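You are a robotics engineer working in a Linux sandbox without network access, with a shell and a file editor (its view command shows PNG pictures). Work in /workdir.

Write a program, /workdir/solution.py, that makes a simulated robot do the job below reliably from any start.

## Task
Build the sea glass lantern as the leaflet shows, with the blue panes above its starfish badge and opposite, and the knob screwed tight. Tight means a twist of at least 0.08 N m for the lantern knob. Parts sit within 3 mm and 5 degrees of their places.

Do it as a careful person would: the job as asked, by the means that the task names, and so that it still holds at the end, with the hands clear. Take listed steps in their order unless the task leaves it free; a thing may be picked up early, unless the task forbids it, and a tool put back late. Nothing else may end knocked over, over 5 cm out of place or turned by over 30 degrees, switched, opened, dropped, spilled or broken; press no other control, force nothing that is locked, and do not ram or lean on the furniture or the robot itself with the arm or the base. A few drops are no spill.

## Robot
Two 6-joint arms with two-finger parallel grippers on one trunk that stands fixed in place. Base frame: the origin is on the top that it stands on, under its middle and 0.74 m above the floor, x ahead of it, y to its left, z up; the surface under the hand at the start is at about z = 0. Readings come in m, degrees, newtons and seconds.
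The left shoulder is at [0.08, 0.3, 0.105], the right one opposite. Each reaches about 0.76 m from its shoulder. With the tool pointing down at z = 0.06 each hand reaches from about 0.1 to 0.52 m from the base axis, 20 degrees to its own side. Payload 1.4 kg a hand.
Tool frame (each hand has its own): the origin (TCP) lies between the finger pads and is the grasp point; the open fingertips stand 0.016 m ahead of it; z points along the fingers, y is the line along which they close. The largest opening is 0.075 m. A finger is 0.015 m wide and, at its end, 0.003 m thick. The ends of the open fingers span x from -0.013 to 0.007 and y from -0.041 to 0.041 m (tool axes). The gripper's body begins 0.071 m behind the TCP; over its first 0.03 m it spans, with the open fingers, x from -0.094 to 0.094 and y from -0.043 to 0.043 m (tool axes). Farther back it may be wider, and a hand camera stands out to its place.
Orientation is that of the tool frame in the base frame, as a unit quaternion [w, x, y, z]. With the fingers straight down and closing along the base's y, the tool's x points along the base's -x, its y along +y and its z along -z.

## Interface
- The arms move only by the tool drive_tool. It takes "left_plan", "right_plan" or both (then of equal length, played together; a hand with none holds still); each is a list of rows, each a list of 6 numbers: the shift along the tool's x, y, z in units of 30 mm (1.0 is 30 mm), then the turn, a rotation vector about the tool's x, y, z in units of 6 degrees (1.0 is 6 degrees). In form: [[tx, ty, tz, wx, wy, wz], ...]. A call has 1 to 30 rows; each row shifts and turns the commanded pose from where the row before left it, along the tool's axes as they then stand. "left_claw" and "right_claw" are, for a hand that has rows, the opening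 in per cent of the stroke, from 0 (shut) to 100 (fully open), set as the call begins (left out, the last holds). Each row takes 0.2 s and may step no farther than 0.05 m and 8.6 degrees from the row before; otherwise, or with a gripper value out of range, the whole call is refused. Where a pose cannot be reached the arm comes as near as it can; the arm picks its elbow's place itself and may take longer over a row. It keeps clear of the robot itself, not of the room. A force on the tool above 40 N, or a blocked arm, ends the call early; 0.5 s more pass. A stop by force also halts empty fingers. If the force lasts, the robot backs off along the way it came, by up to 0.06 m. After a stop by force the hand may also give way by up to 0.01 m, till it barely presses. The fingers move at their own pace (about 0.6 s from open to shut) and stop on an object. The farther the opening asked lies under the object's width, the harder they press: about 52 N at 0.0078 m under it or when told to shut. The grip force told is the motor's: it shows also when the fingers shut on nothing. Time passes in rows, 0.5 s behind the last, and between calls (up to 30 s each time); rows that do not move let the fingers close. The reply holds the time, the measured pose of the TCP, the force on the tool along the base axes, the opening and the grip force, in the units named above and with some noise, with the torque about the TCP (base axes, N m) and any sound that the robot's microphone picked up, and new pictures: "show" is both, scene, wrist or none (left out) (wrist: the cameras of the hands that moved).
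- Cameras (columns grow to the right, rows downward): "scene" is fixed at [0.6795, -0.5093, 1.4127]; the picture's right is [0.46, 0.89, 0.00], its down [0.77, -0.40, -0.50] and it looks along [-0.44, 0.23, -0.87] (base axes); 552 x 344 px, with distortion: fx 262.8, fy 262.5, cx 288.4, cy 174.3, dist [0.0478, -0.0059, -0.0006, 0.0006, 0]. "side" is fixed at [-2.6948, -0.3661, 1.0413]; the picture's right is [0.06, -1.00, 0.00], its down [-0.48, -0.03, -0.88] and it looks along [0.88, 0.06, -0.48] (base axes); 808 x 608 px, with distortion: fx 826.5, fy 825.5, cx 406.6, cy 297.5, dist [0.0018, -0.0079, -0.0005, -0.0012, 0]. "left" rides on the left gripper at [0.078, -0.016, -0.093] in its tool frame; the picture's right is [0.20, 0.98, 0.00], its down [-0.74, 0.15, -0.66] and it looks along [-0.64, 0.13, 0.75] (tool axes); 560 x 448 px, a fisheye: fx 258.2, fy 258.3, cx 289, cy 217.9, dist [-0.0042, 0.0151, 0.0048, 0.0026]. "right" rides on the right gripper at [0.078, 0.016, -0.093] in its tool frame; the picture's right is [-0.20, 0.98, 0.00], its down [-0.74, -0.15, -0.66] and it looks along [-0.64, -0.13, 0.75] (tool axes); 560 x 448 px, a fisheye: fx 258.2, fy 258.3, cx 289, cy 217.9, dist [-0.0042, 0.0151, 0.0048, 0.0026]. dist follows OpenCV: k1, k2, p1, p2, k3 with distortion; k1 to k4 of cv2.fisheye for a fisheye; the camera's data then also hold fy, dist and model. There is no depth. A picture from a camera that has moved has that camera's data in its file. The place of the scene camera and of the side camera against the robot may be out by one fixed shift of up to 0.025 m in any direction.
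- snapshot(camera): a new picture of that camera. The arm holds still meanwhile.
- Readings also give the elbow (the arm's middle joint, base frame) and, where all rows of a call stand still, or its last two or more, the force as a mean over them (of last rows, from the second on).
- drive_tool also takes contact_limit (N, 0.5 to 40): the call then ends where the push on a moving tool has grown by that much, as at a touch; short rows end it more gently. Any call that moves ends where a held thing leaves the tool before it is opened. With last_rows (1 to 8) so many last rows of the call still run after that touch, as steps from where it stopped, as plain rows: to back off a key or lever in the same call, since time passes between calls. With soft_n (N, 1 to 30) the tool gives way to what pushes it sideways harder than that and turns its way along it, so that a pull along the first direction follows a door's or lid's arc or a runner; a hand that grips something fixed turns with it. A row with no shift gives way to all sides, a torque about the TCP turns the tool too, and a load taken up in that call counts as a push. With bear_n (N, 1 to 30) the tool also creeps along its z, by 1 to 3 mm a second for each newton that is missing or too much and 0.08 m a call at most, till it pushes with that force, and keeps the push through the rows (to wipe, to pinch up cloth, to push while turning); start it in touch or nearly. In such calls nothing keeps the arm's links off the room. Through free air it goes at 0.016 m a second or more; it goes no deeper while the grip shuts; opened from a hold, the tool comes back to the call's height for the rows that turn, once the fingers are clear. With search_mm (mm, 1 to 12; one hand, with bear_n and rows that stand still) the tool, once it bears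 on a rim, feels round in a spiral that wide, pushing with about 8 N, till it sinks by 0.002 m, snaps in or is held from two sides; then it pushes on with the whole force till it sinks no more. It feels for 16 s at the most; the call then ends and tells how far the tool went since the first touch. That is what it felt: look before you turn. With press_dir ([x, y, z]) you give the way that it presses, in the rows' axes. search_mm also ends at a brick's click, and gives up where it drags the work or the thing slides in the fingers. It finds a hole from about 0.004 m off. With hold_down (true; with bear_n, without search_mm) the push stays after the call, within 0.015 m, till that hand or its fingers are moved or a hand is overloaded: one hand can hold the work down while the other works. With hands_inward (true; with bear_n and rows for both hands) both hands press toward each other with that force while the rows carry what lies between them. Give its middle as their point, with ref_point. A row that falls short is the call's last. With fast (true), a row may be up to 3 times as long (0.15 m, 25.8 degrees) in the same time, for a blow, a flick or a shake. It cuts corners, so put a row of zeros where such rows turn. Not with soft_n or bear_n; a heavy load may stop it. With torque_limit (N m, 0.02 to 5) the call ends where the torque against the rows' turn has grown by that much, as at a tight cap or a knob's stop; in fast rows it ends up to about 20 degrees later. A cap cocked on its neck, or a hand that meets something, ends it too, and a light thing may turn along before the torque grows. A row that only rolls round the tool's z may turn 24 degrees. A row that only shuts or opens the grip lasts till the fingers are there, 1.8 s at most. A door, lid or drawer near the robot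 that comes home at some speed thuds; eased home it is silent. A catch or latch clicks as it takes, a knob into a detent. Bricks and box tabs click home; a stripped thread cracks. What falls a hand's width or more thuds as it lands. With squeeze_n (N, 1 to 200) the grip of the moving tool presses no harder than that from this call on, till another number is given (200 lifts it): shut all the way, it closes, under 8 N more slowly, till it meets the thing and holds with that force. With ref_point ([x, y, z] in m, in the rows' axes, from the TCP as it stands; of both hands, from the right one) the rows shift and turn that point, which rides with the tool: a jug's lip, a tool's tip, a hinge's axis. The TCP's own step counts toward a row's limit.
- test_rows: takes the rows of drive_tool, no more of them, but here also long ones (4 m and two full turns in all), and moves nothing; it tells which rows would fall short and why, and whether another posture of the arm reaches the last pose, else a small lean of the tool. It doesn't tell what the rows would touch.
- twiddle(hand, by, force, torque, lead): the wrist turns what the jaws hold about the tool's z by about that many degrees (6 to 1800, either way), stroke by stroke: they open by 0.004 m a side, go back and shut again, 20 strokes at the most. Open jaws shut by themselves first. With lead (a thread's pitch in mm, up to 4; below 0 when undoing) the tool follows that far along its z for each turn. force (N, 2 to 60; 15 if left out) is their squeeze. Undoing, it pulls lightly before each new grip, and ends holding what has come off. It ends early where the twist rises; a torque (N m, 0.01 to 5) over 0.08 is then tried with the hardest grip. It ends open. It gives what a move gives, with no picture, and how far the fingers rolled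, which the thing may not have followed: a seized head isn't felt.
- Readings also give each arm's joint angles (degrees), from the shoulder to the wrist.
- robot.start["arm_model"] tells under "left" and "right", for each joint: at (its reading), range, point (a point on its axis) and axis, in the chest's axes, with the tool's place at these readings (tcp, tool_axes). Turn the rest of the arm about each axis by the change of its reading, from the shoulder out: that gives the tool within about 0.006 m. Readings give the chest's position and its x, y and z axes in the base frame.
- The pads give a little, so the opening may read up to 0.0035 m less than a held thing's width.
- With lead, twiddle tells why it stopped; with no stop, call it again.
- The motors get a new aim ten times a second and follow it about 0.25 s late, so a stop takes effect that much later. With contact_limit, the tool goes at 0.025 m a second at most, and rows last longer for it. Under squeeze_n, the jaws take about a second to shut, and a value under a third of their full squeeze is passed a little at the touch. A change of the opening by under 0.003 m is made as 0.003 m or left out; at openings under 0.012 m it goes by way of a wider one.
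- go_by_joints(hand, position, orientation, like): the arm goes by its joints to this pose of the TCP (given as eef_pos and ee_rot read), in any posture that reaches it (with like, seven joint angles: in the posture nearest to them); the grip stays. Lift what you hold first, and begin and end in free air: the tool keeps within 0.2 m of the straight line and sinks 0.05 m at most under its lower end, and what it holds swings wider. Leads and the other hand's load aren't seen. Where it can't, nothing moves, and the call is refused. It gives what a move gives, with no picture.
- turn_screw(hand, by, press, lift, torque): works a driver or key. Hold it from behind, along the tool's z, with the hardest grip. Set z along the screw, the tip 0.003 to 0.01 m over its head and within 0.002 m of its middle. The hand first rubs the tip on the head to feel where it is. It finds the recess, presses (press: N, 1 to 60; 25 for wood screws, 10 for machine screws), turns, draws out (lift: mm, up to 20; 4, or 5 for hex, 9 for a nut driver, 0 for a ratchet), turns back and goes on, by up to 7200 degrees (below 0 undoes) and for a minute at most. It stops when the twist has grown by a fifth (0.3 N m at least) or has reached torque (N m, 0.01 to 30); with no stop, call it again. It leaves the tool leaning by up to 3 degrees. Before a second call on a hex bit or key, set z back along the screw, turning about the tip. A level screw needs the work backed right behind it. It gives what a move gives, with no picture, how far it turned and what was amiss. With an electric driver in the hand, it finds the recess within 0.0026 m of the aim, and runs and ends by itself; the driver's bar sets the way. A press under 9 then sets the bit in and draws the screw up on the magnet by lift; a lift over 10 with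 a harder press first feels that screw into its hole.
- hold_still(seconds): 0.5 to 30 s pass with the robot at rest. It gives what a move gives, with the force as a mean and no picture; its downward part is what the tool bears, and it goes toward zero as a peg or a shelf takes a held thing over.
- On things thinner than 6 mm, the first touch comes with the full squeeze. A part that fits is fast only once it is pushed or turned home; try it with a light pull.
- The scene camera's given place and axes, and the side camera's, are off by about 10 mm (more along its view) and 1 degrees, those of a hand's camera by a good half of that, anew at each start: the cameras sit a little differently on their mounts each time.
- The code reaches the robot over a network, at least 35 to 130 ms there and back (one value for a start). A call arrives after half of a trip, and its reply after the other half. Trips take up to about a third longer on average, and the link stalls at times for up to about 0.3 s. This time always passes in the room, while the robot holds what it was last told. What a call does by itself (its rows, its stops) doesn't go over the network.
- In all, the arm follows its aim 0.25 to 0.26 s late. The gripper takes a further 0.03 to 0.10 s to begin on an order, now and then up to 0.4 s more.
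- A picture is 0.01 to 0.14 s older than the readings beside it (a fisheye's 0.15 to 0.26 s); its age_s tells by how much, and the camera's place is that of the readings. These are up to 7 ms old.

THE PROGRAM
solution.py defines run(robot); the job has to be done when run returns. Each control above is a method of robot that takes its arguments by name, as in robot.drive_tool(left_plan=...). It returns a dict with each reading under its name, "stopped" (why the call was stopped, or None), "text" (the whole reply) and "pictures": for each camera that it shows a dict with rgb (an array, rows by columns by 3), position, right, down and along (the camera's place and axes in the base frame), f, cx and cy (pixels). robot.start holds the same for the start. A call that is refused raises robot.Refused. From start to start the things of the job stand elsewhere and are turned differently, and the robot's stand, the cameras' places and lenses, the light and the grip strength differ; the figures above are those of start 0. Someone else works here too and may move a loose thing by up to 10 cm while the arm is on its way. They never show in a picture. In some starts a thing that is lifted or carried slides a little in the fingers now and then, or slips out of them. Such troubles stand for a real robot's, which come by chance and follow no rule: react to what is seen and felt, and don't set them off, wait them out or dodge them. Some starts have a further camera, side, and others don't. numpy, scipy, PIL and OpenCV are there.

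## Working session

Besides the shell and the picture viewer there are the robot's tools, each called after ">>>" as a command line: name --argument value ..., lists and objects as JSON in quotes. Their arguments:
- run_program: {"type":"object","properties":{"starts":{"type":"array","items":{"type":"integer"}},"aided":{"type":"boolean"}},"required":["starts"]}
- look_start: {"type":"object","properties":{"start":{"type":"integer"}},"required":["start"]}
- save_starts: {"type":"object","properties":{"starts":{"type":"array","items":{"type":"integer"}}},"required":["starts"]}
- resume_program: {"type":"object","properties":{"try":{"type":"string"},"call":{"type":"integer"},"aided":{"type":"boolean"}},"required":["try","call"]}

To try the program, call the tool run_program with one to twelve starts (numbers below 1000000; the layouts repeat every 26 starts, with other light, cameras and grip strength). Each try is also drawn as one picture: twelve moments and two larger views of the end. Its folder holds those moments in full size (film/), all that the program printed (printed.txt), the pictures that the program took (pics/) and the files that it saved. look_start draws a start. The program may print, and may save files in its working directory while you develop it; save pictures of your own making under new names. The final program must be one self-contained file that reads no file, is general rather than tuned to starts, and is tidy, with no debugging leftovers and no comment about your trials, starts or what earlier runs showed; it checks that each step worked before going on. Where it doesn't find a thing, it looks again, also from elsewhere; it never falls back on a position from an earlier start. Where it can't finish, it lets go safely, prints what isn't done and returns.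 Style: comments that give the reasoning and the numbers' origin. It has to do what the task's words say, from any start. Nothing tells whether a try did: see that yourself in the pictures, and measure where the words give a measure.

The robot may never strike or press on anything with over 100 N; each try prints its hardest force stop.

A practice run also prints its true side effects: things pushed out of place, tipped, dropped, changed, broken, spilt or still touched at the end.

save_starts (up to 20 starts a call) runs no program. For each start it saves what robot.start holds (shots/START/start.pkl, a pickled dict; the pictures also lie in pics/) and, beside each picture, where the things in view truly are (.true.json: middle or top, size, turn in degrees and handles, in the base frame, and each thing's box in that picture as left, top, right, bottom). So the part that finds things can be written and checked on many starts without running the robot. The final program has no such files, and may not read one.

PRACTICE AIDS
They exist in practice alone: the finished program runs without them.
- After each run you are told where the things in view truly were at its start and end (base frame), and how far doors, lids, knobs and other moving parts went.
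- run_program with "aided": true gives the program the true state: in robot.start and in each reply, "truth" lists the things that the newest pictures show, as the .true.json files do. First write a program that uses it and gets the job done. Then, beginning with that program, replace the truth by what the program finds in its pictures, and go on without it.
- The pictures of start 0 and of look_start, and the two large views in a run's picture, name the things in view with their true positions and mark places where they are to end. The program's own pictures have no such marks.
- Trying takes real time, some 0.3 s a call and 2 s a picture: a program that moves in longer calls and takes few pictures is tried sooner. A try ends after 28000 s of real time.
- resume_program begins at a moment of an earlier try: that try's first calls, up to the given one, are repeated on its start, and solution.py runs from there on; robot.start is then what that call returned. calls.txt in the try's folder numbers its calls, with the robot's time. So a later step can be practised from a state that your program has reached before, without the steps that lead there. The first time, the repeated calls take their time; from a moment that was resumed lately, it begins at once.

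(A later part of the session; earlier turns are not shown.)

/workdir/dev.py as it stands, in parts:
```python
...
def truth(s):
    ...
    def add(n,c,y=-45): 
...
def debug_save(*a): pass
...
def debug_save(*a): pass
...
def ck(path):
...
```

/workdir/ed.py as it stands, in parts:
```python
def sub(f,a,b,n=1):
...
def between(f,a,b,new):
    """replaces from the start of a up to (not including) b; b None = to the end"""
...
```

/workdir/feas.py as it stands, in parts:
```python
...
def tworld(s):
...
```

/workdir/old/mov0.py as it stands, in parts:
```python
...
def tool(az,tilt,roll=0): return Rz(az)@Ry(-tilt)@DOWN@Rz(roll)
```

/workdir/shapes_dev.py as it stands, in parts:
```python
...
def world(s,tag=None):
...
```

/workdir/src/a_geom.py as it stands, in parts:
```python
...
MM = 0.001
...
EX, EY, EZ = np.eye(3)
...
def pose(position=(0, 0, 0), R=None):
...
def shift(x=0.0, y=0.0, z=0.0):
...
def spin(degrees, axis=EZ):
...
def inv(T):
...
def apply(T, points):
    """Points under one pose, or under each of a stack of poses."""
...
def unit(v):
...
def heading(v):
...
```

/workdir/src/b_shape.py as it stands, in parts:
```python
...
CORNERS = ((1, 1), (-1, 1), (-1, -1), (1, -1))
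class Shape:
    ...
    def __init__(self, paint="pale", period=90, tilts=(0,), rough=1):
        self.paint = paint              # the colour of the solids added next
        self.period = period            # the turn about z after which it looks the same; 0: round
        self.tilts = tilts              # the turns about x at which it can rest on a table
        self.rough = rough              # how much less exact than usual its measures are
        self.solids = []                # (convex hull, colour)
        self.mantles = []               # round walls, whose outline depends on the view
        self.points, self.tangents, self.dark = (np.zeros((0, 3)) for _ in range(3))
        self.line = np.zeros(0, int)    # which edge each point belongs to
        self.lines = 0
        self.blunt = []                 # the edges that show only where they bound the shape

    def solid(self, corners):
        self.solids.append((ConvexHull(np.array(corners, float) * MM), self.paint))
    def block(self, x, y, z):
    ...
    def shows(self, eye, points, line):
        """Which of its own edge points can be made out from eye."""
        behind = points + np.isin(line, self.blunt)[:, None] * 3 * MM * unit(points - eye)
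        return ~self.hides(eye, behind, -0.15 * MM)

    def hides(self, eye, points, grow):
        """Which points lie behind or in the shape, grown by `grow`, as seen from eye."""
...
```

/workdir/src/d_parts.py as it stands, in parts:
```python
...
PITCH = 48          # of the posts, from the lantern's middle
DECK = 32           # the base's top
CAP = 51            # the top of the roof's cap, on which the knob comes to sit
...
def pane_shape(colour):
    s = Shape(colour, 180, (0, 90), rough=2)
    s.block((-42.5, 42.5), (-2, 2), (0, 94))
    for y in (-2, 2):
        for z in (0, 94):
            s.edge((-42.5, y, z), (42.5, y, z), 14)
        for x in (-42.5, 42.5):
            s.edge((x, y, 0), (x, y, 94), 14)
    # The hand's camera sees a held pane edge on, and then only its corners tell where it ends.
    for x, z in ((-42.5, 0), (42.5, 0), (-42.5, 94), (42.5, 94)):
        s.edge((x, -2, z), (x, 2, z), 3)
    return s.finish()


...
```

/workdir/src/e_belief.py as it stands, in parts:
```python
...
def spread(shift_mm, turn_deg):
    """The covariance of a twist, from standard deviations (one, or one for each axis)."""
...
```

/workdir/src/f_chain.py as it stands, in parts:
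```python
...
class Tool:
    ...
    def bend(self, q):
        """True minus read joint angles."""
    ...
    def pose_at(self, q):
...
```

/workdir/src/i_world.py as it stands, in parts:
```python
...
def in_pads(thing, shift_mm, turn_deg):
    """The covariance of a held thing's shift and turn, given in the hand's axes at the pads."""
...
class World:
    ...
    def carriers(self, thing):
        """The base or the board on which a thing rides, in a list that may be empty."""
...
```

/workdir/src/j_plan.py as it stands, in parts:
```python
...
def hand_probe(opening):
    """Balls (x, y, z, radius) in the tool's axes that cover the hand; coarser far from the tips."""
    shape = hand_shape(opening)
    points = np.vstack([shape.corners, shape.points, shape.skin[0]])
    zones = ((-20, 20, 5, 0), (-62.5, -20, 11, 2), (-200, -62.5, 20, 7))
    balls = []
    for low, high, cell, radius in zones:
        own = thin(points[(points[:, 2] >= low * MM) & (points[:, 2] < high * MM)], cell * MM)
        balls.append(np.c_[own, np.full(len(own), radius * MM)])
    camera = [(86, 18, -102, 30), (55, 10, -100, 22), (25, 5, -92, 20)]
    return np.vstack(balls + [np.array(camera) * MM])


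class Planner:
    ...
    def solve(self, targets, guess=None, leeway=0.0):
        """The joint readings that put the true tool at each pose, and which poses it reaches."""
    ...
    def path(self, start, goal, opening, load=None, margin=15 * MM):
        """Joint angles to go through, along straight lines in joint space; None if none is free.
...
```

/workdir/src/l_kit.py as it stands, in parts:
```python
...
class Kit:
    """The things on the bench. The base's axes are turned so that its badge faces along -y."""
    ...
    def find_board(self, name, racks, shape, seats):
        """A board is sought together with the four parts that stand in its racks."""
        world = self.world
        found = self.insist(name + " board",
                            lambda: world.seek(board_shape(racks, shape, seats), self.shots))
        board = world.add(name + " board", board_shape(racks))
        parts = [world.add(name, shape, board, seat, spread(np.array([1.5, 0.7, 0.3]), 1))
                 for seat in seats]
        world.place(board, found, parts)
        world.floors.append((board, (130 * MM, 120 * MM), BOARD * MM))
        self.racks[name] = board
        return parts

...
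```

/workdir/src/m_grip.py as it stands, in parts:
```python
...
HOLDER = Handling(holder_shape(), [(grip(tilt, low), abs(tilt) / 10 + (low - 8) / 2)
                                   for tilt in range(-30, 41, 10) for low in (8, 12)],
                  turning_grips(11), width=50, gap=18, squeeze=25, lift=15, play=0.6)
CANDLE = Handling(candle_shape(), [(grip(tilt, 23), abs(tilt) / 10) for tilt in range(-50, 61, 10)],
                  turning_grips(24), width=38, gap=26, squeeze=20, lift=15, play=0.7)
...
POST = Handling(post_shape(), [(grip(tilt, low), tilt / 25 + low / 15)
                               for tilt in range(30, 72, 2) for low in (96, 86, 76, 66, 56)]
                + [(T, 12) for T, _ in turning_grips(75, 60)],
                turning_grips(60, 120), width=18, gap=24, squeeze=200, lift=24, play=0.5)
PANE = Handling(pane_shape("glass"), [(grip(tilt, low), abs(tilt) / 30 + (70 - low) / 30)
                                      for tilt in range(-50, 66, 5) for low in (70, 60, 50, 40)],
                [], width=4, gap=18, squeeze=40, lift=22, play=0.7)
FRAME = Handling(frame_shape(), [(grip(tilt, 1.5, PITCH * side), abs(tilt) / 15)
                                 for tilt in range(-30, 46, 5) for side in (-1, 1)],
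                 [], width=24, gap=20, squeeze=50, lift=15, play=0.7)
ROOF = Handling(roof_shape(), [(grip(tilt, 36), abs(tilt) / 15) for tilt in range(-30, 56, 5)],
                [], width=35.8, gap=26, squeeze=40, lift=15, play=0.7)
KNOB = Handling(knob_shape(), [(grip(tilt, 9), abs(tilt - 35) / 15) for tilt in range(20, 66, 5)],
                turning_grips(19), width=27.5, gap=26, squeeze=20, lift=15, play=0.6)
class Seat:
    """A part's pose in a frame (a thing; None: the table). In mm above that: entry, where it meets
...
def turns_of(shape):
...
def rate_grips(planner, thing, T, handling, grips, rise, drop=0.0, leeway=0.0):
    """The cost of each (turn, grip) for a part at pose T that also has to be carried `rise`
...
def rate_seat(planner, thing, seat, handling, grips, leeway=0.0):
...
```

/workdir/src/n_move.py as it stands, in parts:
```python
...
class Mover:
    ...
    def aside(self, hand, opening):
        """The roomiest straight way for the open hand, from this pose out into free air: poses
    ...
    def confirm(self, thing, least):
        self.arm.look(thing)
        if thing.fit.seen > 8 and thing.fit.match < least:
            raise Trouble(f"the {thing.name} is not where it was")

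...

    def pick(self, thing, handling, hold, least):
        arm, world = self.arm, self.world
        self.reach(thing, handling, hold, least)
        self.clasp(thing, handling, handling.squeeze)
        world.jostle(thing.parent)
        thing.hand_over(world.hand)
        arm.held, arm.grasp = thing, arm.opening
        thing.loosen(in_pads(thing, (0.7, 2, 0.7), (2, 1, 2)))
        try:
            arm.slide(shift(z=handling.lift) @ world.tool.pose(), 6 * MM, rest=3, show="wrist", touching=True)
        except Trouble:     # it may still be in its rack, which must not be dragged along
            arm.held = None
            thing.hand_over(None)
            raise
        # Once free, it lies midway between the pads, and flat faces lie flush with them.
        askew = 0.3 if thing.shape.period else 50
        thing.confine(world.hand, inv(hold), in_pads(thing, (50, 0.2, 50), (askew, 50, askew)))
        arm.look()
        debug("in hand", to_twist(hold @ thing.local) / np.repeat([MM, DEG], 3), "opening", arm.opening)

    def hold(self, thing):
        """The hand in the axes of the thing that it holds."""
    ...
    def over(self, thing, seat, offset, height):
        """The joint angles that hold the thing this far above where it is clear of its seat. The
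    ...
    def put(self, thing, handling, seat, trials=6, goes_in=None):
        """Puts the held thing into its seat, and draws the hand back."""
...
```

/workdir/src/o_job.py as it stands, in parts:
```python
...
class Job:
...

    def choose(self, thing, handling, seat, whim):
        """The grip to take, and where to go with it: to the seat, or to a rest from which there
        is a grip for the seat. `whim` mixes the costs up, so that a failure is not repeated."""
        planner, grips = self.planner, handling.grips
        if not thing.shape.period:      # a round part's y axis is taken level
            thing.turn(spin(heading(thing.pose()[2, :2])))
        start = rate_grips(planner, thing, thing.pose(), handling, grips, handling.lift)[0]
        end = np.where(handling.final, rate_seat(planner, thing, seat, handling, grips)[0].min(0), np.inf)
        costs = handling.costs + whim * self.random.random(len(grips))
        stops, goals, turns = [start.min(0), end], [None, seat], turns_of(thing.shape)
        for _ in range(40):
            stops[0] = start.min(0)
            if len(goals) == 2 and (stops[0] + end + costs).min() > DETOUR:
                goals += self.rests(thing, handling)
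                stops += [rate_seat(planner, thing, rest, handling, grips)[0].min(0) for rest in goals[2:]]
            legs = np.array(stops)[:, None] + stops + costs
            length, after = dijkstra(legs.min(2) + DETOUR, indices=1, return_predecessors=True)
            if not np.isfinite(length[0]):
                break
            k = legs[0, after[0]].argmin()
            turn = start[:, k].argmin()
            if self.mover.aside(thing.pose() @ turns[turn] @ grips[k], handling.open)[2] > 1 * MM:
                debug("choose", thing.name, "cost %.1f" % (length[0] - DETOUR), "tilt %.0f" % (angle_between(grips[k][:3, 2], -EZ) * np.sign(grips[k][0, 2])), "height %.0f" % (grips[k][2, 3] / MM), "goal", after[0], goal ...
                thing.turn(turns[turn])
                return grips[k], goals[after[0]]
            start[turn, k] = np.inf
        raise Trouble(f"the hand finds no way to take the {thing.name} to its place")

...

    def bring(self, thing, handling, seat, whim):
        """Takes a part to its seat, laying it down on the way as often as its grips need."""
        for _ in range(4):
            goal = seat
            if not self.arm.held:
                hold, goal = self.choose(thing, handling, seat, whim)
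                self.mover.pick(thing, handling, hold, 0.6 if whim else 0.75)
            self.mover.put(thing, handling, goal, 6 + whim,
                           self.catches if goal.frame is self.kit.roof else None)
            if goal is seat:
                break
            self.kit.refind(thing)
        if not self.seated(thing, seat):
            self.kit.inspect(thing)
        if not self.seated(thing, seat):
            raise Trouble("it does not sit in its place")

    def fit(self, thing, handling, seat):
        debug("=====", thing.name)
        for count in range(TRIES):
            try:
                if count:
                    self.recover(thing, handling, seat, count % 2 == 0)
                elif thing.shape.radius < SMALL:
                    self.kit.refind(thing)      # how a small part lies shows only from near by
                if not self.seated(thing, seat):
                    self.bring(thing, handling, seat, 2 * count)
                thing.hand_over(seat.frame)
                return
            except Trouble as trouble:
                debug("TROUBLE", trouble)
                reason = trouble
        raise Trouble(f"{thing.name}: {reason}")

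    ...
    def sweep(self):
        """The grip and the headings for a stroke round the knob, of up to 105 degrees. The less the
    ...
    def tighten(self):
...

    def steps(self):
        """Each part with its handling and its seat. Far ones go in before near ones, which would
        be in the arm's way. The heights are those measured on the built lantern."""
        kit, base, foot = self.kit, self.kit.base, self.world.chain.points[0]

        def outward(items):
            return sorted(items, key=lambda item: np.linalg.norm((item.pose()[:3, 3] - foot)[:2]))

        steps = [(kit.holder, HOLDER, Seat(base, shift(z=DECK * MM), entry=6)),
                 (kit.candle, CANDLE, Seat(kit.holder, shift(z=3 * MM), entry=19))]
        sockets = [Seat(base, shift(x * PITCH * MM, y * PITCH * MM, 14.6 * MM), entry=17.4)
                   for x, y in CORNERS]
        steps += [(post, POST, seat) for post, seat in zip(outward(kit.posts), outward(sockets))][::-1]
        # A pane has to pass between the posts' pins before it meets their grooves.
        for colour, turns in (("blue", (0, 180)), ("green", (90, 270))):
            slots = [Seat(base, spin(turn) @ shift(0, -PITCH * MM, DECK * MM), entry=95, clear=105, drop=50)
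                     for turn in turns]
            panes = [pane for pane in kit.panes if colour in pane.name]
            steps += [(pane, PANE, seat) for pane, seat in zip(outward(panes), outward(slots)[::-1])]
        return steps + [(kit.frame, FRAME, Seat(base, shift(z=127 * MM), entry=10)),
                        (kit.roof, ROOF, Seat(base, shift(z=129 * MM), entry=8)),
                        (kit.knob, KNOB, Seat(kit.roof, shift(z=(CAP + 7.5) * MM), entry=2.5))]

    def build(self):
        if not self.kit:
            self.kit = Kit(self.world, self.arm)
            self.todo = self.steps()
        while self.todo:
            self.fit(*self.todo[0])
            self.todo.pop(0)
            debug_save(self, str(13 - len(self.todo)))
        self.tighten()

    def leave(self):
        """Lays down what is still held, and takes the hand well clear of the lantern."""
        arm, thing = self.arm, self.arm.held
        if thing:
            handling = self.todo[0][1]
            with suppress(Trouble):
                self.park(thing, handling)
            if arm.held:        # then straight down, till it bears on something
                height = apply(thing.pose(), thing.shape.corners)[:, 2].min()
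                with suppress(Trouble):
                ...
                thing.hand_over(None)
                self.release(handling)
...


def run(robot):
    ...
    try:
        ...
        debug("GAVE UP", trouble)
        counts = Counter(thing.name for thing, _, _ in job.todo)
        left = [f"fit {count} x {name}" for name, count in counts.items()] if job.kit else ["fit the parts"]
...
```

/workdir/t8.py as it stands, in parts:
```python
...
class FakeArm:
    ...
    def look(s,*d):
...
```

```bash
cd /workdir && cat exp/x11.py; cat build.py; ls runs/026_start1*/ck_* runs/025_start13[78]/ck_* | tr '\n' ' '; grep CHECKPOINT runs/025_start139/log.txt
```

```text
import json


def run(robot):
    job = Job(robot)
    job.kit = Kit(job.world, job.arm)
    steps = job.steps()
    job.todo = steps[2:]
    arm, mover, world = job.arm, job.mover, job.world
    random = np.random.default_rng(int(abs(robot.start["right_eef_pos"][0]) * 1e4))
    out = open("cycles.txt", "a")
    for step in steps[2:8]:
        job.fit(*step)
    debug_save(job, "blue")

    def state(thing, seat):
        R = rotvec((inv(seat.origin()) @ thing.pose())[:3, :3] @ seat.local[:3, :3].T) / DEG
        truth = arm.reply.get("truth") or []
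        truth = truth["things"] if isinstance(truth, dict) else truth
        return dict(call=_count[0], look=_count[1], miss=(seat.miss(thing) / MM).round(2).tolist(), turn=R.round(2).tolist(),
                    F=arm.reply.get("right_mean force", arm.reply["right_ft_force"]), dq=(arm.tool.q - arm.aim).round(2).tolist(),
                    truth=[(t["name"], t["centre"], t["yaw"], t["tilt"]) for t in truth if "post" in t["name"] or "pane" in t["name"] or "base" in t["name"]])

    def broken(s):
        return any(n == "lantern post" and (c[2] > 0.083 or tilt > 12) for n, c, y, tilt in s["truth"])

    for k, (thing, handling, seat) in enumerate(steps[8:10]):
        hold, goal = job.choose(thing, handling, seat, 0)
        mover.pick(thing, handling, hold, 0.6)
        for cycle in range(18):
            if cycle % 6 == 0:
                let_go = mover.arrive(thing, handling, seat)
            variant = cycle % 3
            offset = random.normal(0, 0.7 * MM, 2)
            rec = dict(k=k, cycle=cycle, variant=variant, offset=(offset / MM).round(2).tolist(), side=seat.local[:2, 3].tolist(), base=seat.origin()[:3].tolist())
            debug("CYCLE", k, cycle, variant, offset / MM)
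            over = mover.over
            if variant == 1:
                mover.over = lambda t, s, o, h: over(t, Seat(s.frame, s.local, 86, 105), o, h)
            try:
                lined = mover.line_up(thing, handling, seat, offset)
                rec["97"] = state(thing, seat)
                for depth in ((2, 6, 11, 16, 21) if variant == 1 else (2, 6)) * lined:
                    miss = mover.nudge_to(thing, seat, np.r_[offset, seat.entry - depth * MM])
                    rec[str(95 - depth)] = state(thing, seat)
                    if miss[2] > 3 * MM:
                        lined = False
                        break
                if lined:
                    arm.look()
                    rec["in"] = state(thing, seat)
                    for height in (70, 45, 25, let_go / MM - 1)[variant == 1:]:
                        goal = seat.pose(*offset * (height > 60), height * MM) @ mover.hold(thing)
                        if variant == 2 and height == 70:
                            route = arm.straight(goal, 1.5 * MM)
                            move = route[2] - arm.tool.q
                            arm.lead = np.r_[arm.lead[:3], 0.9 * (arm.lag * np.sign(move) * (np.abs(move) > 0.1))[3:]]
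                            arm.run([np.r_[arm.aim[:3], (arm.tool.q + arm.lead - arm.droop)[3:]]], 1)
                            arm.follow(route, 1.8 * MM, rest=3, show="wrist", touching=True)
                        else:
                            arm.slide(goal, 4 * MM, rest=3, show="wrist", touching=True)
                        world.jostle(seat.frame)
                        arm.look()
                        debug_miss("down %.0f" % height, thing, seat)
                        rec["end" if height < 20 else str(height)] = state(thing, seat)
                mover.draw_out(thing, seat)
                arm.look()
                rec["out"] = state(thing, seat)
            except Trouble as trouble:
                debug("TROUBLE", trouble)
                rec["trouble"] = str(trouble)
            mover.over = over
            print(json.dumps(rec), file=out, flush=True)
            if "trouble" in rec or broken(rec["out"]):
                debug("BROKEN")
                return
        job.fit(thing, handling, seat)
"""build.py [final|extra.py ...]: joins src/[a-y]_*.py into solution.py"""
import glob,sys,re
text=''.join(open(f).read() for f in sorted(glob.glob('/workdir/src/[a-y]_*.py')))
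if sys.argv[1:]==['final']:
    text=''.join(l for l in text.splitlines(True) if not re.match(r'\s*debug(_\w+)?\(',l))
else:
    text+=open('/workdir/src/z_debug.py').read()+''.join('\n\n'+open(f).read() for f in sys.argv[1:])
compile(text,'solution.py','exec')
open('/workdir/solution.py','w').write(text)
print(len(text.splitlines()),'lines')
runs/025_start137/ck_1.pkl runs/025_start137/ck_10.pkl runs/025_start137/ck_11.pkl runs/025_start137/ck_12.pkl runs/025_start137/ck_13.pkl runs/025_start137/ck_2.pkl runs/025_start137/ck_3.pkl runs/025_start137/ck_4.pkl runs/025_start137/ck_5.pkl runs/025_start137/ck_6.pkl runs/025_start137/ck_7.pkl runs/025_start137/ck_8.pkl runs/025_start137/ck_9.pkl runs/025_start138/ck_1.pkl runs/025_start138/ck_10.pkl runs/025_start138/ck_11.pkl runs/025_start138/ck_12.pkl runs/025_start138/ck_13.pkl runs/025_start138/ck_2.pkl runs/025_start138/ck_3.pkl runs/025_start138/ck_4.pkl runs/025_start138/ck_5.pkl runs/025_start138/ck_6.pkl runs/025_start138/ck_7.pkl runs/025_start138/ck_8.pkl runs/025_start138/ck_9.pkl runs/026_start137/ck_blue.pkl runs/026_start139/ck_blue.pkl runs/026_start140/ck_blue.pkl runs/026_start141/ck_blue.pkl runs/026_start146/ck_blue.pkl runs/026_start15/ck_blue.pkl runs/026_start17/ck_blue.pkl CHECKPOINT 1 call 35
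CHECKPOINT 2 call 55
CHECKPOINT 3 call 73
CHECKPOINT 4 call 89
CHECKPOINT 5 call 105
CHECKPOINT 6 call 123
CHECKPOINT 7 call 151
CHECKPOINT 8 call 171
CHECKPOINT 9 call 192
CHECKPOINT 10 call 213
```

```bash
cd /workdir && cat > t36.py <<'E'
from dev import *
np.set_printoptions(precision=1)
for s in range(0,26,3):
    th=truth(s)
    for n,k in(('lantern post board','lantern post'),('lantern pane board','mosaic pane')):
        b=[t for t in th if t['name']==n][0]
        P=[t for t in th if t['name'].endswith(k)]
        print(s,k[-4:],'size' in b,[(((np.array(t['centre'])-b['centre'])@spin(b['yaw'])[:3,:3]/MM).round(0)[:2].tolist(),round(t['yaw']-b['yaw']),t['tilt']) for t in P])
E
python t36.py
```

```text
0 post True [([96.0, -83.0], 0, 0), ([95.0, -28.0], 0, 0), ([96.0, 28.0], 0, 0), ([96.0, 85.0], 0, 0)]
0 pane True [([-74.0, 83.0], 0, 0), ([-74.0, -84.0], 0, 0), ([-74.0, 28.0], 0, 0), ([-74.0, -28.0], 0, 0)]
3 post True [([96.0, -83.0], 0, 0), ([95.0, -28.0], 0, 0), ([96.0, 28.0], 0, 0), ([96.0, 85.0], 0, 0)]
3 pane True [([-74.0, 83.0], 0, 0), ([-74.0, -84.0], 0, 0), ([-74.0, 28.0], 0, 0), ([-74.0, -28.0], 0, 0)]
6 post True [([96.0, -83.0], 0, 0), ([95.0, -28.0], 0, 0), ([96.0, 28.0], 0, 0), ([96.0, 85.0], 0, 0)]
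6 pane True [([-74.0, 83.0], 0, 0), ([-74.0, -84.0], 0, 0), ([-74.0, 28.0], 0, 0), ([-74.0, -28.0], 0, 0)]
9 post True [([96.0, -84.0], 0, 0), ([96.0, -29.0], 0, 0), ([96.0, 27.0], 0, 0), ([96.0, 84.0], 0, 0)]
9 pane True [([-75.0, 83.0], 0, 0), ([-74.0, -85.0], 0, 0), ([-74.0, 27.0], 0, 0), ([-74.0, -28.0], 0, 0)]
12 post True [([96.0, -83.0], 0, 0), ([95.0, -28.0], 0, 0), ([96.0, 28.0], 0, 0), ([96.0, 85.0], 0, 0)]
12 pane True [([-74.0, 83.0], 0, 0), ([-74.0, -84.0], 0, 0), ([-74.0, 28.0], 0, 0), ([-74.0, -28.0], 0, 0)]
15 post True [([96.0, -83.0], 0, 0), ([95.0, -28.0], 0, 0), ([96.0, 28.0], 0, 0), ([96.0, 85.0], 0, 0)]
15 pane True [([-74.0, 83.0], 0, 0), ([-74.0, -84.0], 0, 0), ([-74.0, 28.0], 0, 0), ([-74.0, -28.0], 0, 0)]
18 post True [([96.0, -83.0], 0, 0), ([95.0, -28.0], 0, 0), ([96.0, 28.0], 0, 0), ([96.0, 85.0], 0, 0)]
18 pane True [([-74.0, 83.0], 0, 0), ([-74.0, -84.0], 0, 0), ([-74.0, 28.0], 0, 0), ([-74.0, -28.0], 0, 0)]
21 post True [([95.0, -84.0], 0, 0), ([96.0, -28.0], 0, 0), ([96.0, 28.0], 0, 0), ([96.0, 84.0], 0, 0)]
21 pane True [([-74.0, 83.0], 0, 0), ([-74.0, -84.0], 0, 0), ([-74.0, 28.0], 0, 0), ([-74.0, -28.0], 0, 0)]
24 post True [([96.0, -84.0], 0, 0), ([96.0, -28.0], 0, 0), ([97.0, 28.0], 0, 0), ([96.0, 85.0], 0, 0)]
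24 pane False [([-75.0, 84.0], 0, 0), ([-74.0, -84.0], 0, 0), ([-74.0, 28.0], 0, 0), ([-75.0, -28.0], 0, 0)]
```

```bash
cd /workdir && sed -n '/^class Tool/,$p' src/f_chain.py; cat ed.py; nproc; python - <<'E'
from dev import *
for r in sorted(glob.glob('runs/025_start*/ck_2.pkl')):
    j=ck(r);q=np.array([15,55,45,20,90,0.])
    print(r[9:17],j.world.tool.faults.round(1),j.world.tool.bend(q).round(1))
E
```

```text
class Tool:
    """The tool's true frame. Its unknowns: the twist of the arm's mount; for each joint an offset,
    a scale error and a sag under gravity; and a rest that changes as the joints move (play)."""
    PLAY = np.array([0.1, 0.1, 0.12, 0.15, 0.15, 0.15])     # degrees

    def __init__(self, belief, chain, q):
        self.belief, self.chain, self.q = belief, chain, q
        self.mount, self.faults = np.eye(4), np.zeros(24)
        self.foot = pose(chain.points[0])
        sigma = np.r_[[1.8] * 6, [0.3] * 6, 0, 0.1, 0.12, 0.4, 0.4, 0, self.PLAY]
        self.slot = belief.add(self, block_diag(spread(3, 0.7), np.diag(sigma ** 2)))
        self.known = None

    def nudge(self, step):
        self.mount = self.mount @ self.foot @ from_twist(step[:6]) @ inv(self.foot)
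        self.faults = self.faults + step[6:]
        self.known = None

    def terms(self, q):
        """What each of a joint's four faults is multiplied with: (..., 4, 6)."""
        T, points, axes = self.chain.links(q)
        # Rough masses: 1 kg at the elbow, 0.6 kg at the wrist, 1.1 kg in the hand.
        masses = [(1.0, points[..., 2, :], 2), (0.6, points[..., 3, :], 3),
                  (1.1, apply(T, (-0.044, 0, -0.12)), 6)]
        torque = sum(9.8 * m * np.cross(axes, at[..., None, :] - points)[..., 2] * (np.arange(6) < n)
                     for m, at, n in masses)
        one = np.ones_like(torque)
        return np.stack([one, (q - self.chain.zero) * DEG, -torque, one], -2)

    def bend(self, q):
        """True minus read joint angles."""
        return (self.terms(q) * self.faults.reshape(4, 6)).sum(-2)

    def stand_at(self, q):
        """The joints now read q. The play is forgotten over some 15 degrees of travel."""
        keep = np.exp(-np.abs(q - self.q) / 15 - np.abs(q - self.q).max() / 60)
        play = slice(self.slot.stop - 6, self.slot.stop)
        P = self.belief.cov
        P[play, :] *= keep[:, None]
        P[:, play] *= keep
        P[play, play] += np.diag((1 - keep ** 2) * self.PLAY ** 2)
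        self.faults[-6:] *= keep
        self.q, self.known = q, None

    def pose_at(self, q):
        return self.chain.links(q + self.bend(q), self.mount)[0]

    def pose(self):
        if self.known is None:
            self.known = self.pose_at(self.q)
        return self.known

    def gain(self):
        T, J = self.chain.jacobian(self.q + self.bend(self.q), self.mount)
        J = block_diag(T[:3, :3].T, T[:3, :3].T) @ J
        H = np.zeros((6, len(self.belief.cov)))
        H[:, self.slot] = np.hstack([adjoint(inv(T) @ self.mount @ self.foot)]
                                    + [J * term for term in self.terms(self.q)])
        return H
def sub(f,a,b,n=1):
    s=open('/workdir/src/'+f).read()
    assert s.count(a)>=1,(f,a)
    assert n!=1 or s.count(a)==1,(f,a,s.count(a))
    open('/workdir/src/'+f,'w').write(s.replace(a,b))
def between(f,a,b,new):
    """replaces from the start of a up to (not including) b; b None = to the end"""
    s=open('/workdir/src/'+f).read()
    assert s.count(a)==1,(f,a,s.count(a))
    i=s.index(a);j=len(s) if b is None else s.index(b,i+1)
    open('/workdir/src/'+f,'w').write(s[:i]+new+s[j:])
2
start137 [-1.6  0.6  0.2  2.7  0.  -2.1 -0.1  0.1  0.2 -0.2 -0.3 -0.1  0.   0.   0.   0.5  0.3  0.  -0.   0.   0.   0.   0.   0. ] [-1.7  0.9  0.2  3.5  0.  -2.1]
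start138 [ 0.2  0.3 -0.4  0.4 -1.9  1.4 -0.1  0.2  0.4  0.2 -0.5 -0.   0.   0.  -0.1  0.7  0.4  0.   0.   0.1  0.1  0.  -0.2  0.1] [ 0.2  0.9 -0.9  1.1 -2.   1.4]
start139 [-1.   0.5 -0.2  1.6 -0.8 -3.9 -0.2  0.1  0.2 -0.1 -0.3 -0.1  0.   0.  -0.   0.5  0.2  0.  -0.   0.   0.  -0.1  0.   0.1] [-1.1  0.8 -0.5  2.2 -0.8 -3.8]
start140 [-1.3  0.7  0.3  1.3 -1.9 -1.6  0.1  0.1  0.2 -0.4 -0.4 -0.1  0.   0.  -0.   0.4  0.3  0.  -0.   0.1  0.  -0.   0.  -0. ] [-1.3  1.3  0.2  2.2 -1.9 -1.6]
start141 [-0.7  0.3  0.6  4.   1.2 -3.2  0.   0.1  0.3  0.1 -0.2 -0.1  0.   0.  -0.1  0.7  0.1  0.   0.   0.1  0.1 -0.2  0.1  0.1] [-0.7  0.7  0.2  4.7  1.3 -3.1]
start142 [ 1.   0.8 -0.   3.3  1.4  1.3 -0.   0.1  0.2 -0.  -0.4 -0.1  0.   0.  -0.1  0.6  0.4  0.   0.1  0.   0.1 -0.1 -0.1  0.1] [ 1.1  1.1 -0.4  3.8  1.4  1.3]
start143 [ 2.   0.4 -0.  -2.9  1.  -1.5  0.1  0.1  0.1 -0.1 -0.2 -0.1  0.   0.   0.   0.5  0.1  0.  -0.   0.1  0.1 -0.  -0.   0.1] [ 2.   1.   0.1 -2.3  1.  -1.4]
start144 [ 0.   0.5 -0.5  1.2  0.9 -1.6 -0.   0.2  0.3 -0.3 -0.2 -0.1  0.   0.  -0.   0.5  0.2  0.  -0.1  0.1  0.  -0.  -0.   0. ] [-0.   0.9 -0.8  2.   0.8 -1.6]
start146 [ 0.4  0.3 -0.7 -0.4  1.2  0.5 -0.   0.1  0.2  0.1 -0.3 -0.1  0.   0.1  0.   0.5  0.3  0.  -0.   0.1  0.1 -0.   0.1  0. ] [ 0.4  1.1 -0.6  0.1  1.3  0.5]
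start148 [ 0.9  0.2 -0.9 -0.   0.   1.7 -0.1  0.2  0.3  0.  -0.1 -0.1  0.   0.   0.   0.7  0.1  0.  -0.   0.1 -0.   0.  -0.1 -0. ] [ 0.8  0.6 -0.9  0.7 -0.1  1.7]
start155 [ 1.5  0.1 -0.3 -0.8  0.1  4.5  0.   0.2  0.2  0.2 -0.2 -0.1  0.   0.  -0.   0.6  0.1  0.  -0.1  0.1  0.  -0.  -0.1 -0. ] [ 1.5  0.7 -0.4 -0.3  0.1  4.5]
```

```bash
cd /workdir && cp -r src old/src_ctx8 && python - <<'E'
from ed import *
# A1
sub('l_kit.py','''        parts = [world.add(name, shape, board, seat, spread(np.array([1.5, 0.7, 0.3]), 1))
                 for seat in seats]
''','''        # They stand on the board itself, so their height and their lean are known closely.
        play = spread(np.array([0.8, 0.3, 0.15]), np.array([0.4, 0.15, 0.3]))
        parts = [world.add(name, shape, board, seat, play) for seat in seats]
''')
# A2
sub('n_move.py','''        self.arm.look(thing)
        if thing.fit.seen > 8 and thing.fit.match < least:''','''        self.arm.look(*self.world.carriers(thing) or [thing])      # a rack moves with its board
        if thing.fit.seen > 8 and thing.fit.match < least:''')
# A3
sub('b_shape.py','''        self.blunt = []                 # the edges that show only where they bound the shape
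''','''        self.blunt = []                 # the edges that show only where they bound the shape
        self.glossy = False
''')
sub('b_shape.py','''        return ~self.hides(eye, behind, -0.15 * MM)
''','''        shown = ~self.hides(eye, behind, -0.15 * MM)
        if self.glossy:     # a face seen at under 12 degrees mirrors what is around it
            on = np.abs(points @ self.normals[0].T - self.offsets[0]) < 0.01 * MM
            shown &= (on * (unit(eye - points) @ self.normals[0].T)).max(1) > 0.2
        return shown
''')
sub('d_parts.py','''    s.block((-42.5, 42.5), (-2, 2), (0, 94))
''','''    s.glossy = True
    s.block((-42.5, 42.5), (-2, 2), (0, 94))
''')
# A4 + E
sub('n_move.py','def pick(self, thing, handling, hold, least):','def pick(self, thing, handling, hold, lift, least):')
sub('n_move.py','in_pads(thing, (0.7, 2, 0.7), (2, 1, 2))','in_pads(thing, (0.6, 2, 0.6), (2, 0.5, 2))')
sub('n_move.py','shift(z=handling.lift) @ world.tool.pose()','shift(z=lift) @ world.tool.pose()')
sub('o_job.py','''    def choose(self, thing, handling, seat, whim):
        """The grip to take, and where to go with it: to the seat, or to a rest from which there
        is a grip for the seat. `whim` mixes the costs up, so that a failure is not repeated."""
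        planner, grips = self.planner, handling.grips
        if not thing.shape.period:      # a round part's y axis is taken level
            thing.turn(spin(heading(thing.pose()[2, :2])))
        start = rate_grips(planner, thing, thing.pose(), handling, grips, handling.lift)[0]
        end = np.where(handling.final, rate_seat(planner, thing, seat, handling, grips)[0].min(0), np.inf)
        costs = handling.costs + whim * self.random.random(len(grips))
''','''    def choose(self, thing, handling, seat, failures):
        """The grip to take, how far to lift, and where to go then: to the seat, or to a rest from
        which there is a grip for the seat. After failures the costs are mixed up, so that the same
        is not tried again, and the margins are smaller."""
        planner, grips, leeway = self.planner, handling.grips, min(failures, 1.5)

        def rate(goal):
            return rate_seat(planner, thing, goal, handling, grips, leeway)[0].min(0)

        if not thing.shape.period:      # a round part's y axis is taken level
            thing.turn(spin(heading(thing.pose()[2, :2])))
        miss, lift = seat.miss(thing), handling.lift
        if np.hypot(*miss[:2]) < 20 * MM:       # it is stuck on the way into its seat
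            lift = max(lift, seat.clear + 4 * MM - miss[2])
        start = rate_grips(planner, thing, thing.pose(), handling, grips, lift, 0, leeway)[0]
        end = np.where(handling.final, rate(seat), np.inf)
        costs = handling.costs + 2 * failures * self.random.random(len(grips))
''')
sub('o_job.py','stops += [rate_seat(planner, thing, rest, handling, grips)[0].min(0) for rest in goals[2:]]','stops += map(rate, goals[2:])')
sub('o_job.py','''            if self.mover.aside(thing.pose() @ turns[turn] @ grips[k], handling.open)[2] > 1 * MM:''','''            room = self.mover.aside(thing.pose() @ turns[turn] @ grips[k], handling.open)[2]
            if room > (1 - leeway / 2) * MM:''')
sub('o_job.py','return grips[k], goals[after[0]]','return grips[k], lift, goals[after[0]]')
sub('o_job.py','''    def bring(self, thing, handling, seat, whim):''','''    def bring(self, thing, handling, seat, failures):''')
sub('o_job.py','''                hold, goal = self.choose(thing, handling, seat, whim)
                self.mover.pick(thing, handling, hold, 0.6 if whim else 0.75)
            self.mover.put(thing, handling, goal, 6 + whim,''','''                hold, lift, goal = self.choose(thing, handling, seat, failures)
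                self.mover.pick(thing, handling, hold, lift, 0.6 if failures else 0.75)
            self.mover.put(thing, handling, goal, 6 + 2 * failures,''')
sub('o_job.py','self.bring(thing, handling, seat, 2 * count)','self.bring(thing, handling, seat, count)')
# C swap
between('o_job.py','    def steps(self):','    def leave(self):','''    def steps(self):
        """Each seat, with the like parts that can go there and their handling. Far seats come
        before near ones, which would be in the arm's way. The heights are those measured on the
        built lantern."""
        kit, base, foot = self.kit, self.kit.base, self.world.chain.points[0]

        def outward(items):
            return sorted(items, key=lambda item: np.linalg.norm((item.pose()[:3, 3] - foot)[:2]))

        steps = [([kit.holder], HOLDER, Seat(base, shift(z=DECK * MM), entry=6)),
                 ([kit.candle], CANDLE, Seat(kit.holder, shift(z=3 * MM), entry=19))]
        sockets = [Seat(base, shift(x * PITCH * MM, y * PITCH * MM, 14.6 * MM), entry=17.4)
                   for x, y in CORNERS]
        posts = outward(kit.posts)[::-1]
        steps += [(posts, POST, seat) for seat in outward(sockets)[::-1]]
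        # A pane has to pass between the posts' pins before it meets their grooves.
        for colour, turns in (("blue", (0, 180)), ("green", (90, 270))):
            slots = [Seat(base, spin(turn) @ shift(0, -PITCH * MM, DECK * MM), entry=95, clear=105, drop=50)
                     for turn in turns]
            panes = outward(pane for pane in kit.panes if colour in pane.name)
            steps += [(panes, PANE, seat) for seat in outward(slots)[::-1]]
        return steps + [([kit.frame], FRAME, Seat(base, shift(z=127 * MM), entry=10)),
                        ([kit.roof], ROOF, Seat(base, shift(z=129 * MM), entry=8)),
                        ([kit.knob], KNOB, Seat(kit.roof, shift(z=(CAP + 7.5) * MM), entry=2.5))]

    def handiest(self, parts, handling, seat):
        """The first of some like parts that the hand has a way for."""
        for thing in parts[:-1]:
            with suppress(Trouble):
                self.choose(thing, handling, seat, 0)
                return thing
        return parts[-1]

    def build(self):
        if not self.kit:
            self.kit = Kit(self.world, self.arm)
            self.todo = self.steps()
        while self.todo:
            parts, handling, seat = self.todo[0]
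            thing = self.handiest(parts, handling, seat)
            self.fit(thing, handling, seat)
            parts.remove(thing)
            self.todo.pop(0)
            debug_save(self, str(13 - len(self.todo)))
        self.tighten()

''')
sub('o_job.py','counts = Counter(thing.name for thing, _, _ in job.todo)','counts = Counter(parts[0].name for parts, _, _ in job.todo)')
# camera model
sub('j_plan.py','''    camera = [(86, 18, -102, 30), (55, 10, -100, 22), (25, 5, -92, 20)]
    return np.vstack(balls + [np.array(camera) * MM])
''','''    # The camera is a cube of 36 mm on a bracket, and looks toward the fingers.
    cube = np.array(np.meshgrid(*[(-12, 0, 12)] * 3)).reshape(3, -1).T
    cube = apply(spin(11.5) @ spin(-41, EY), cube) + (86, 18, -102)
    camera = np.vstack([np.c_[cube, np.full(len(cube), 11)], (55, 10, -100, 22), (25, 5, -92, 20)])
    return np.vstack(balls + [camera * MM])
''')
E
python - <<'E'
from dev import *
print((spin(11.5)@spin(-41,EY))[:3,:3].T)
E
cat > t5.py <<'E'
"""offline: t5.py all|names seed layouts: plans the job on true layouts, with random joint offsets and base shifts (seed 0: none)"""
from feas import *
class K: pass
def setup(s,seed=0):
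    w,pl=tworld(s)
    j=Job.__new__(Job);j.world=w;j.planner=pl;j.kit=k=K();j.random=np.random.default_rng(0)
    j.arm=K();j.arm.planner=pl;j.mover=Mover(w,j.arm)
    by=lambda n:[t for t in w.things if t.name.endswith(n)]
    k.base=by('base')[0];k.holder=by('holder')[0];k.candle=by('candle')[0];k.frame=by('frame')[0];k.roof=by('roof')[0];k.knob=by('knob')[0];k.posts=by('post');k.panes=by('pane')
    k.racks={'post':by('post board')[0],'pane':by('pane board')[0]}
    w.floors=[(k.base,(.068,.068),.032)]+[(b,(.13,.12),.008) for b in k.racks.values()]
    if seed:
        r=np.random.default_rng(seed*100+s)
        w.tool.faults[:6]=r.normal((0,.5,0,1,0,0),(1.3,.5,.6,2,1.3,2.5));w.tool.faults[15:17]=.55,.2
        k.base.local=shift(*r.normal(0,4*MM,2))@k.base.local@spin(r.normal(0,2))
        for t in w.things:
            if t.shape.loose: t.local=shift(*r.normal(0,.7*MM,2))@t.local
        print('   bias',w.tool.faults[:6].round(1),'base',k.base.local[:2,3])
    return j
def do(j,thing,h,seat,q0):
    w,pl=j.world,j.planner
    for leg in range(4):
        t0=time.time()
        try: hold,lift,goal=j.choose(thing,h,seat,0)
        except Trouble: print('   !! leeway');hold,lift,goal=j.choose(thing,h,seat,2)
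        t1=time.time()
        wa,qa,rb=j.mover.aside(thing.pose()@hold,h.open);ra=len(wa)*.0075
        r=pl.path(q0,qa,h.open,None,.01)
        qb=pl.solve((shift(z=h.lift)@thing.pose()@hold)[None])[0][0]
        thing.parent=w.hand;thing.local=inv(hold)
        cost,let=rate_seat(pl,thing,goal,h,hold[None],2);goal.local=goal.local@turns_of(thing.shape)[cost.argmin()]
        qc=j.mover.over(thing,goal,(0,0),.02);up=(pl.tool.pose_at(qc)@inv(hold))[2,3]-goal.pose()[2,3]-goal.clear
        r2=pl.path(qb,qc,h.width,(thing.shape,inv(hold)),.01)
        thing.parent=goal.frame;thing.local=goal.local
        _,q0,rc=j.mover.aside(shift(z=let[cost.argmin(),0])@thing.pose()@hold,h.open)
        print('      paths',r and len(r),r2 and len(r2),'room %.1f %.1f %.1f up %.0f letgo %.0f t %.1f %.1f'%(ra/MM,rb/MM,rc/MM,up/MM,let[cost.argmin(),0]/MM,t1-t0,time.time()-t1),'!!!'*bool(not r or not r2 or rb<0))
        if goal is seat: return q0
if __name__=='__main__':
  for s in map(int,sys.argv[3:]):
    print('== layout',s)
    j=setup(s,int(sys.argv[2]));q0=j.world.tool.q
    for parts,h,seat in j.steps():
        thing=parts[0]
        try:
            if sys.argv[1]=='all' or any(n in thing.name for n in sys.argv[1].split(',')):
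                d=debug;debug=lambda *a:None;thing=j.handiest(parts,h,seat);debug=d
                if thing is not parts[0]: print('   !! swapped')
                q0=do(j,thing,h,seat,q0)
        except Trouble as e: print('  !!!',e)
        parts.remove(thing)
        thing.parent=seat.frame;thing.local=seat.local
    j.sweep()
E
time python t5.py post,pane 1 20 14 5 8
```

```text
[[ 0.74   0.15   0.656]
 [-0.199  0.98   0.   ]
 [-0.643 -0.131  0.755]]
== layout 20
   bias [-0.8  1.   0.  -0.4  2.3 -2.4] base [ 0.396 -0.169]
choose lantern post cost 11.8 tilt 70 height 108 goal 1 [ 0.    0.    1.    0.46 -0.17  0.01]
choose lantern post cost 11.8 tilt 70 height 108 goal 1 [ 0.    0.    1.    0.46 -0.17  0.01]
      paths 2 2 room 45.0 6.7 11.3 up 20 letgo 0 t 0.5 0.3 
choose lantern post cost 13.1 tilt 58 height 110 goal 1 [ 0.    0.    1.    0.4  -0.1   0.01]
choose lantern post cost 13.1 tilt 58 height 110 goal 1 [ 0.    0.    1.    0.4  -0.1   0.01]
      paths 2 2 room 52.5 7.3 11.3 up 20 letgo 0 t 0.4 0.5 
choose lantern post cost 6.2 tilt 50 height 72 goal 1 [ 0.    0.    1.    0.39 -0.24  0.01]
choose lantern post cost 6.2 tilt 50 height 72 goal 1 [ 0.    0.    1.    0.39 -0.24  0.01]
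      paths 1 1 room 52.5 6.8 11.3 up 20 letgo 0 t 0.5 0.1 
choose lantern post cost 5.6 tilt 42 height 73 goal 1 [ 0.    0.    1.    0.33 -0.17  0.01]
      paths 1 2 room 60.0 11.3 11.3 up 20 letgo 0 t 0.6 0.5 
choose blue mosaic pane cost 15.8 tilt 55 height 55 goal 1 [ 0.    0.    1.    0.43 -0.14  0.03]
choose blue mosaic pane cost 15.8 tilt 55 height 55 goal 1 [ 0.    0.    1.    0.43 -0.14  0.03]
      paths 2 2 room 75.0 7.8 8.3 up 20 letgo 40 t 0.3 0.5 
choose blue mosaic pane cost 8.3 tilt 35 height 67 goal 1 [ 0.    0.    1.    0.36 -0.2   0.03]
      paths 2 2 room 67.5 8.3 8.3 up 20 letgo 10 t 0.4 0.4 
choose green mosaic pane cost 1.3 tilt 30 height 87 goal 1 [ 0.    0.    1.    0.43 -0.2   0.03]
choose green mosaic pane cost 1.3 tilt 30 height 87 goal 1 [ 0.    0.    1.    0.43 -0.2   0.03]
      paths 2 2 room 52.5 8.3 8.3 up 20 letgo 0 t 0.3 0.4 
choose green mosaic pane cost 1.1 tilt 25 height 87 goal 1 [ 0.    0.    1.    0.36 -0.13  0.03]
      paths 2 1 room 52.5 8.3 8.3 up 20 letgo 0 t 0.3 0.1 
sweep 75 -30 30
== layout 14
   bias [-1.1  0.6 -0.5  2.8  1.6  0.5] base [ 0.396 -0.174]
choose lantern post cost 21.6 tilt 64 height 109 goal 1 [ 0.    0.    1.    0.46 -0.18  0.01]
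choose lantern post cost 21.6 tilt 64 height 109 goal 1 [ 0.    0.    1.    0.46 -0.18  0.01]
      paths 1 2 room 45.0 3.8 11.3 up 20 letgo 0 t 0.4 0.2 
choose lantern post cost 9.4 tilt 58 height 110 goal 1 [ 0.    0.    1.    0.4  -0.11  0.01]
choose lantern post cost 9.4 tilt 58 height 110 goal 1 [ 0.    0.    1.    0.4  -0.11  0.01]
      paths 2 2 room 52.5 11.3 11.3 up 20 letgo 0 t 0.5 0.4 
choose lantern post cost 5.8 tilt 46 height 72 goal 1 [ 0.    0.    1.    0.4  -0.24  0.01]
choose lantern post cost 5.8 tilt 46 height 72 goal 1 [ 0.    0.    1.    0.4  -0.24  0.01]
      paths 1 1 room 60.0 11.3 11.3 up 20 letgo 0 t 0.6 0.1 
choose lantern post cost 5.4 tilt 36 height 73 goal 1 [ 0.    0.    1.    0.33 -0.17  0.01]
      paths 1 2 room 67.5 11.3 11.3 up 20 letgo 0 t 0.6 0.3 
choose blue mosaic pane cost 10.2 tilt 55 height 65 goal 1 [ 0.    0.    1.    0.43 -0.14  0.03]
choose blue mosaic pane cost 10.2 tilt 55 height 65 goal 1 [ 0.    0.    1.    0.43 -0.14  0.03]
      paths 2 2 room 75.0 8.3 8.3 up 20 letgo 30 t 0.4 0.5 
choose blue mosaic pane cost 4.3 tilt 45 height 86 goal 1 [ 0.    0.    1.    0.36 -0.21  0.03]
      paths 2 2 room 52.5 8.3 8.3 up 20 letgo 0 t 0.4 0.3 
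choose green mosaic pane cost 1.3 tilt 30 height 87 goal 1 [ 0.    0.    1.    0.43 -0.21  0.03]
choose green mosaic pane cost 1.3 tilt 30 height 87 goal 1 [ 0.    0.    1.    0.43 -0.21  0.03]
      paths 2 2 room 52.5 8.3 8.3 up 20 letgo 0 t 0.3 0.4 
choose green mosaic pane cost 1.1 tilt 25 height 87 goal 1 [ 0.    0.    1.    0.36 -0.14  0.03]
      paths 2 1 room 52.5 8.3 8.3 up 20 letgo 0 t 0.3 0.1 
sweep 75 -30 30
== layout 5
   bias [-0.1  1.1  1.2  0.9 -0.3  2.7] base [ 0.398 -0.172]
choose lantern post cost 11.9 tilt 70 height 108 goal 1 [ 0.    0.    1.    0.47 -0.17  0.01]
choose lantern post cost 11.9 tilt 70 height 108 goal 1 [ 0.    0.    1.    0.47 -0.17  0.01]
      paths 2 2 room 45.0 6.0 11.3 up 20 letgo 0 t 0.4 0.3 
choose lantern post cost 9.3 tilt 60 height 110 goal 1 [ 0.    0.    1.    0.39 -0.1   0.01]
choose lantern post cost 9.3 tilt 60 height 110 goal 1 [ 0.    0.    1.    0.39 -0.1   0.01]
      paths 1 2 room 45.0 11.3 11.3 up 20 letgo 0 t 0.5 0.3 
choose lantern post cost 6.1 tilt 52 height 71 goal 1 [ 0.    0.    1.    0.4  -0.24  0.01]
choose lantern post cost 6.1 tilt 52 height 71 goal 1 [ 0.    0.    1.    0.4  -0.24  0.01]
      paths 2 1 room 52.5 11.3 11.3 up 20 letgo 0 t 0.5 0.2 
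choose lantern post cost 5.6 tilt 42 height 73 goal 1 [ 0.    0.    1.    0.33 -0.18  0.01]
      paths 1 2 room 60.0 11.3 11.3 up 20 letgo 0 t 0.5 0.4 
choose blue mosaic pane cost 6.8 tilt 65 height 83 goal 1 [ 0.    0.    1.    0.43 -0.14  0.03]
choose blue mosaic pane cost 6.8 tilt 65 height 83 goal 1 [ 0.    0.    1.    0.43 -0.14  0.03]
      paths 3 2 room 52.5 8.3 9.2 up 20 letgo 20 t 0.4 0.6 
choose blue mosaic pane cost 3.0 tilt 45 height 86 goal 1 [ 0.    0.    1.    0.37 -0.21  0.03]
      paths 2 2 room 52.5 8.3 8.3 up 20 letgo 0 t 0.4 0.4 
choose green mosaic pane cost 1.3 tilt 30 height 87 goal 1 [ 0.    0.    1.    0.43 -0.2   0.03]
choose green mosaic pane cost 1.3 tilt 30 height 87 goal 1 [ 0.    0.    1.    0.43 -0.2   0.03]
      paths 2 2 room 52.5 8.3 8.3 up 20 letgo 0 t 0.3 0.4 
choose green mosaic pane cost 1.1 tilt 25 height 87 goal 1 [ 0.    0.    1.    0.36 -0.14  0.03]
      paths 2 1 room 52.5 8.3 8.3 up 20 letgo 0 t 0.3 0.1 
sweep 75 -30 30
== layout 8
   bias [ 3.8  0.5  1.2 -1.4  0.9  2.7] base [ 0.39  -0.176]
choose lantern post cost 10.5 tilt 68 height 98 goal 1 [ 0.    0.    1.    0.46 -0.17  0.01]
choose lantern post cost 10.5 tilt 68 height 98 goal 1 [ 0.    0.    1.    0.46 -0.17  0.01]
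      paths 2 2 room 45.0 11.3 11.3 up 20 letgo 0 t 0.4 0.3 
choose lantern post cost 12.7 tilt 56 height 111 goal 1 [ 0.    0.    1.    0.39 -0.11  0.01]
choose lantern post cost 12.7 tilt 56 height 111 goal 1 [ 0.    0.    1.    0.39 -0.11  0.01]
      paths 2 2 room 52.5 11.3 11.3 up 20 letgo 0 t 0.5 0.4 
choose lantern post cost 6.8 tilt 46 height 72 goal 1 [ 0.    0.    1.    0.39 -0.24  0.01]
choose lantern post cost 6.8 tilt 46 height 72 goal 1 [ 0.    0.    1.    0.39 -0.24  0.01]
      paths 1 1 room 60.0 11.3 11.3 up 20 letgo 0 t 0.5 0.1 
choose lantern post cost 5.6 tilt 42 height 73 goal 1 [ 0.    0.    1.    0.32 -0.18  0.01]
      paths 1 2 room 60.0 11.3 11.3 up 20 letgo 0 t 0.6 0.4 
choose blue mosaic pane cost 10.9 tilt 55 height 65 goal 1 [ 0.    0.    1.    0.42 -0.14  0.03]
choose blue mosaic pane cost 10.9 tilt 55 height 65 goal 1 [ 0.    0.    1.    0.42 -0.14  0.03]
      paths 3 2 room 75.0 8.3 8.3 up 20 letgo 30 t 0.3 0.6 
choose blue mosaic pane cost 5.7 tilt 55 height 85 goal 1 [ 0.    0.    1.    0.36 -0.21  0.03]
      paths 2 2 room 52.5 8.3 8.3 up 20 letgo 10 t 0.4 0.5 
choose green mosaic pane cost 1.3 tilt 30 height 87 goal 1 [ 0.    0.    1.    0.43 -0.21  0.03]
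choose green mosaic pane cost 1.3 tilt 30 height 87 goal 1 [ 0.    0.    1.    0.43 -0.21  0.03]
      paths 2 2 room 52.5 8.3 8.3 up 20 letgo 0 t 0.3 0.4 
choose green mosaic pane cost 1.1 tilt 25 height 87 goal 1 [ 0.    0.    1.    0.36 -0.14  0.03]
      paths 2 1 room 52.5 8.3 8.3 up 20 letgo 0 t 0.3 0.1 
sweep 75 -30 30
real	0m33.849s
user	0m56.865s
sys	0m1.350s
```

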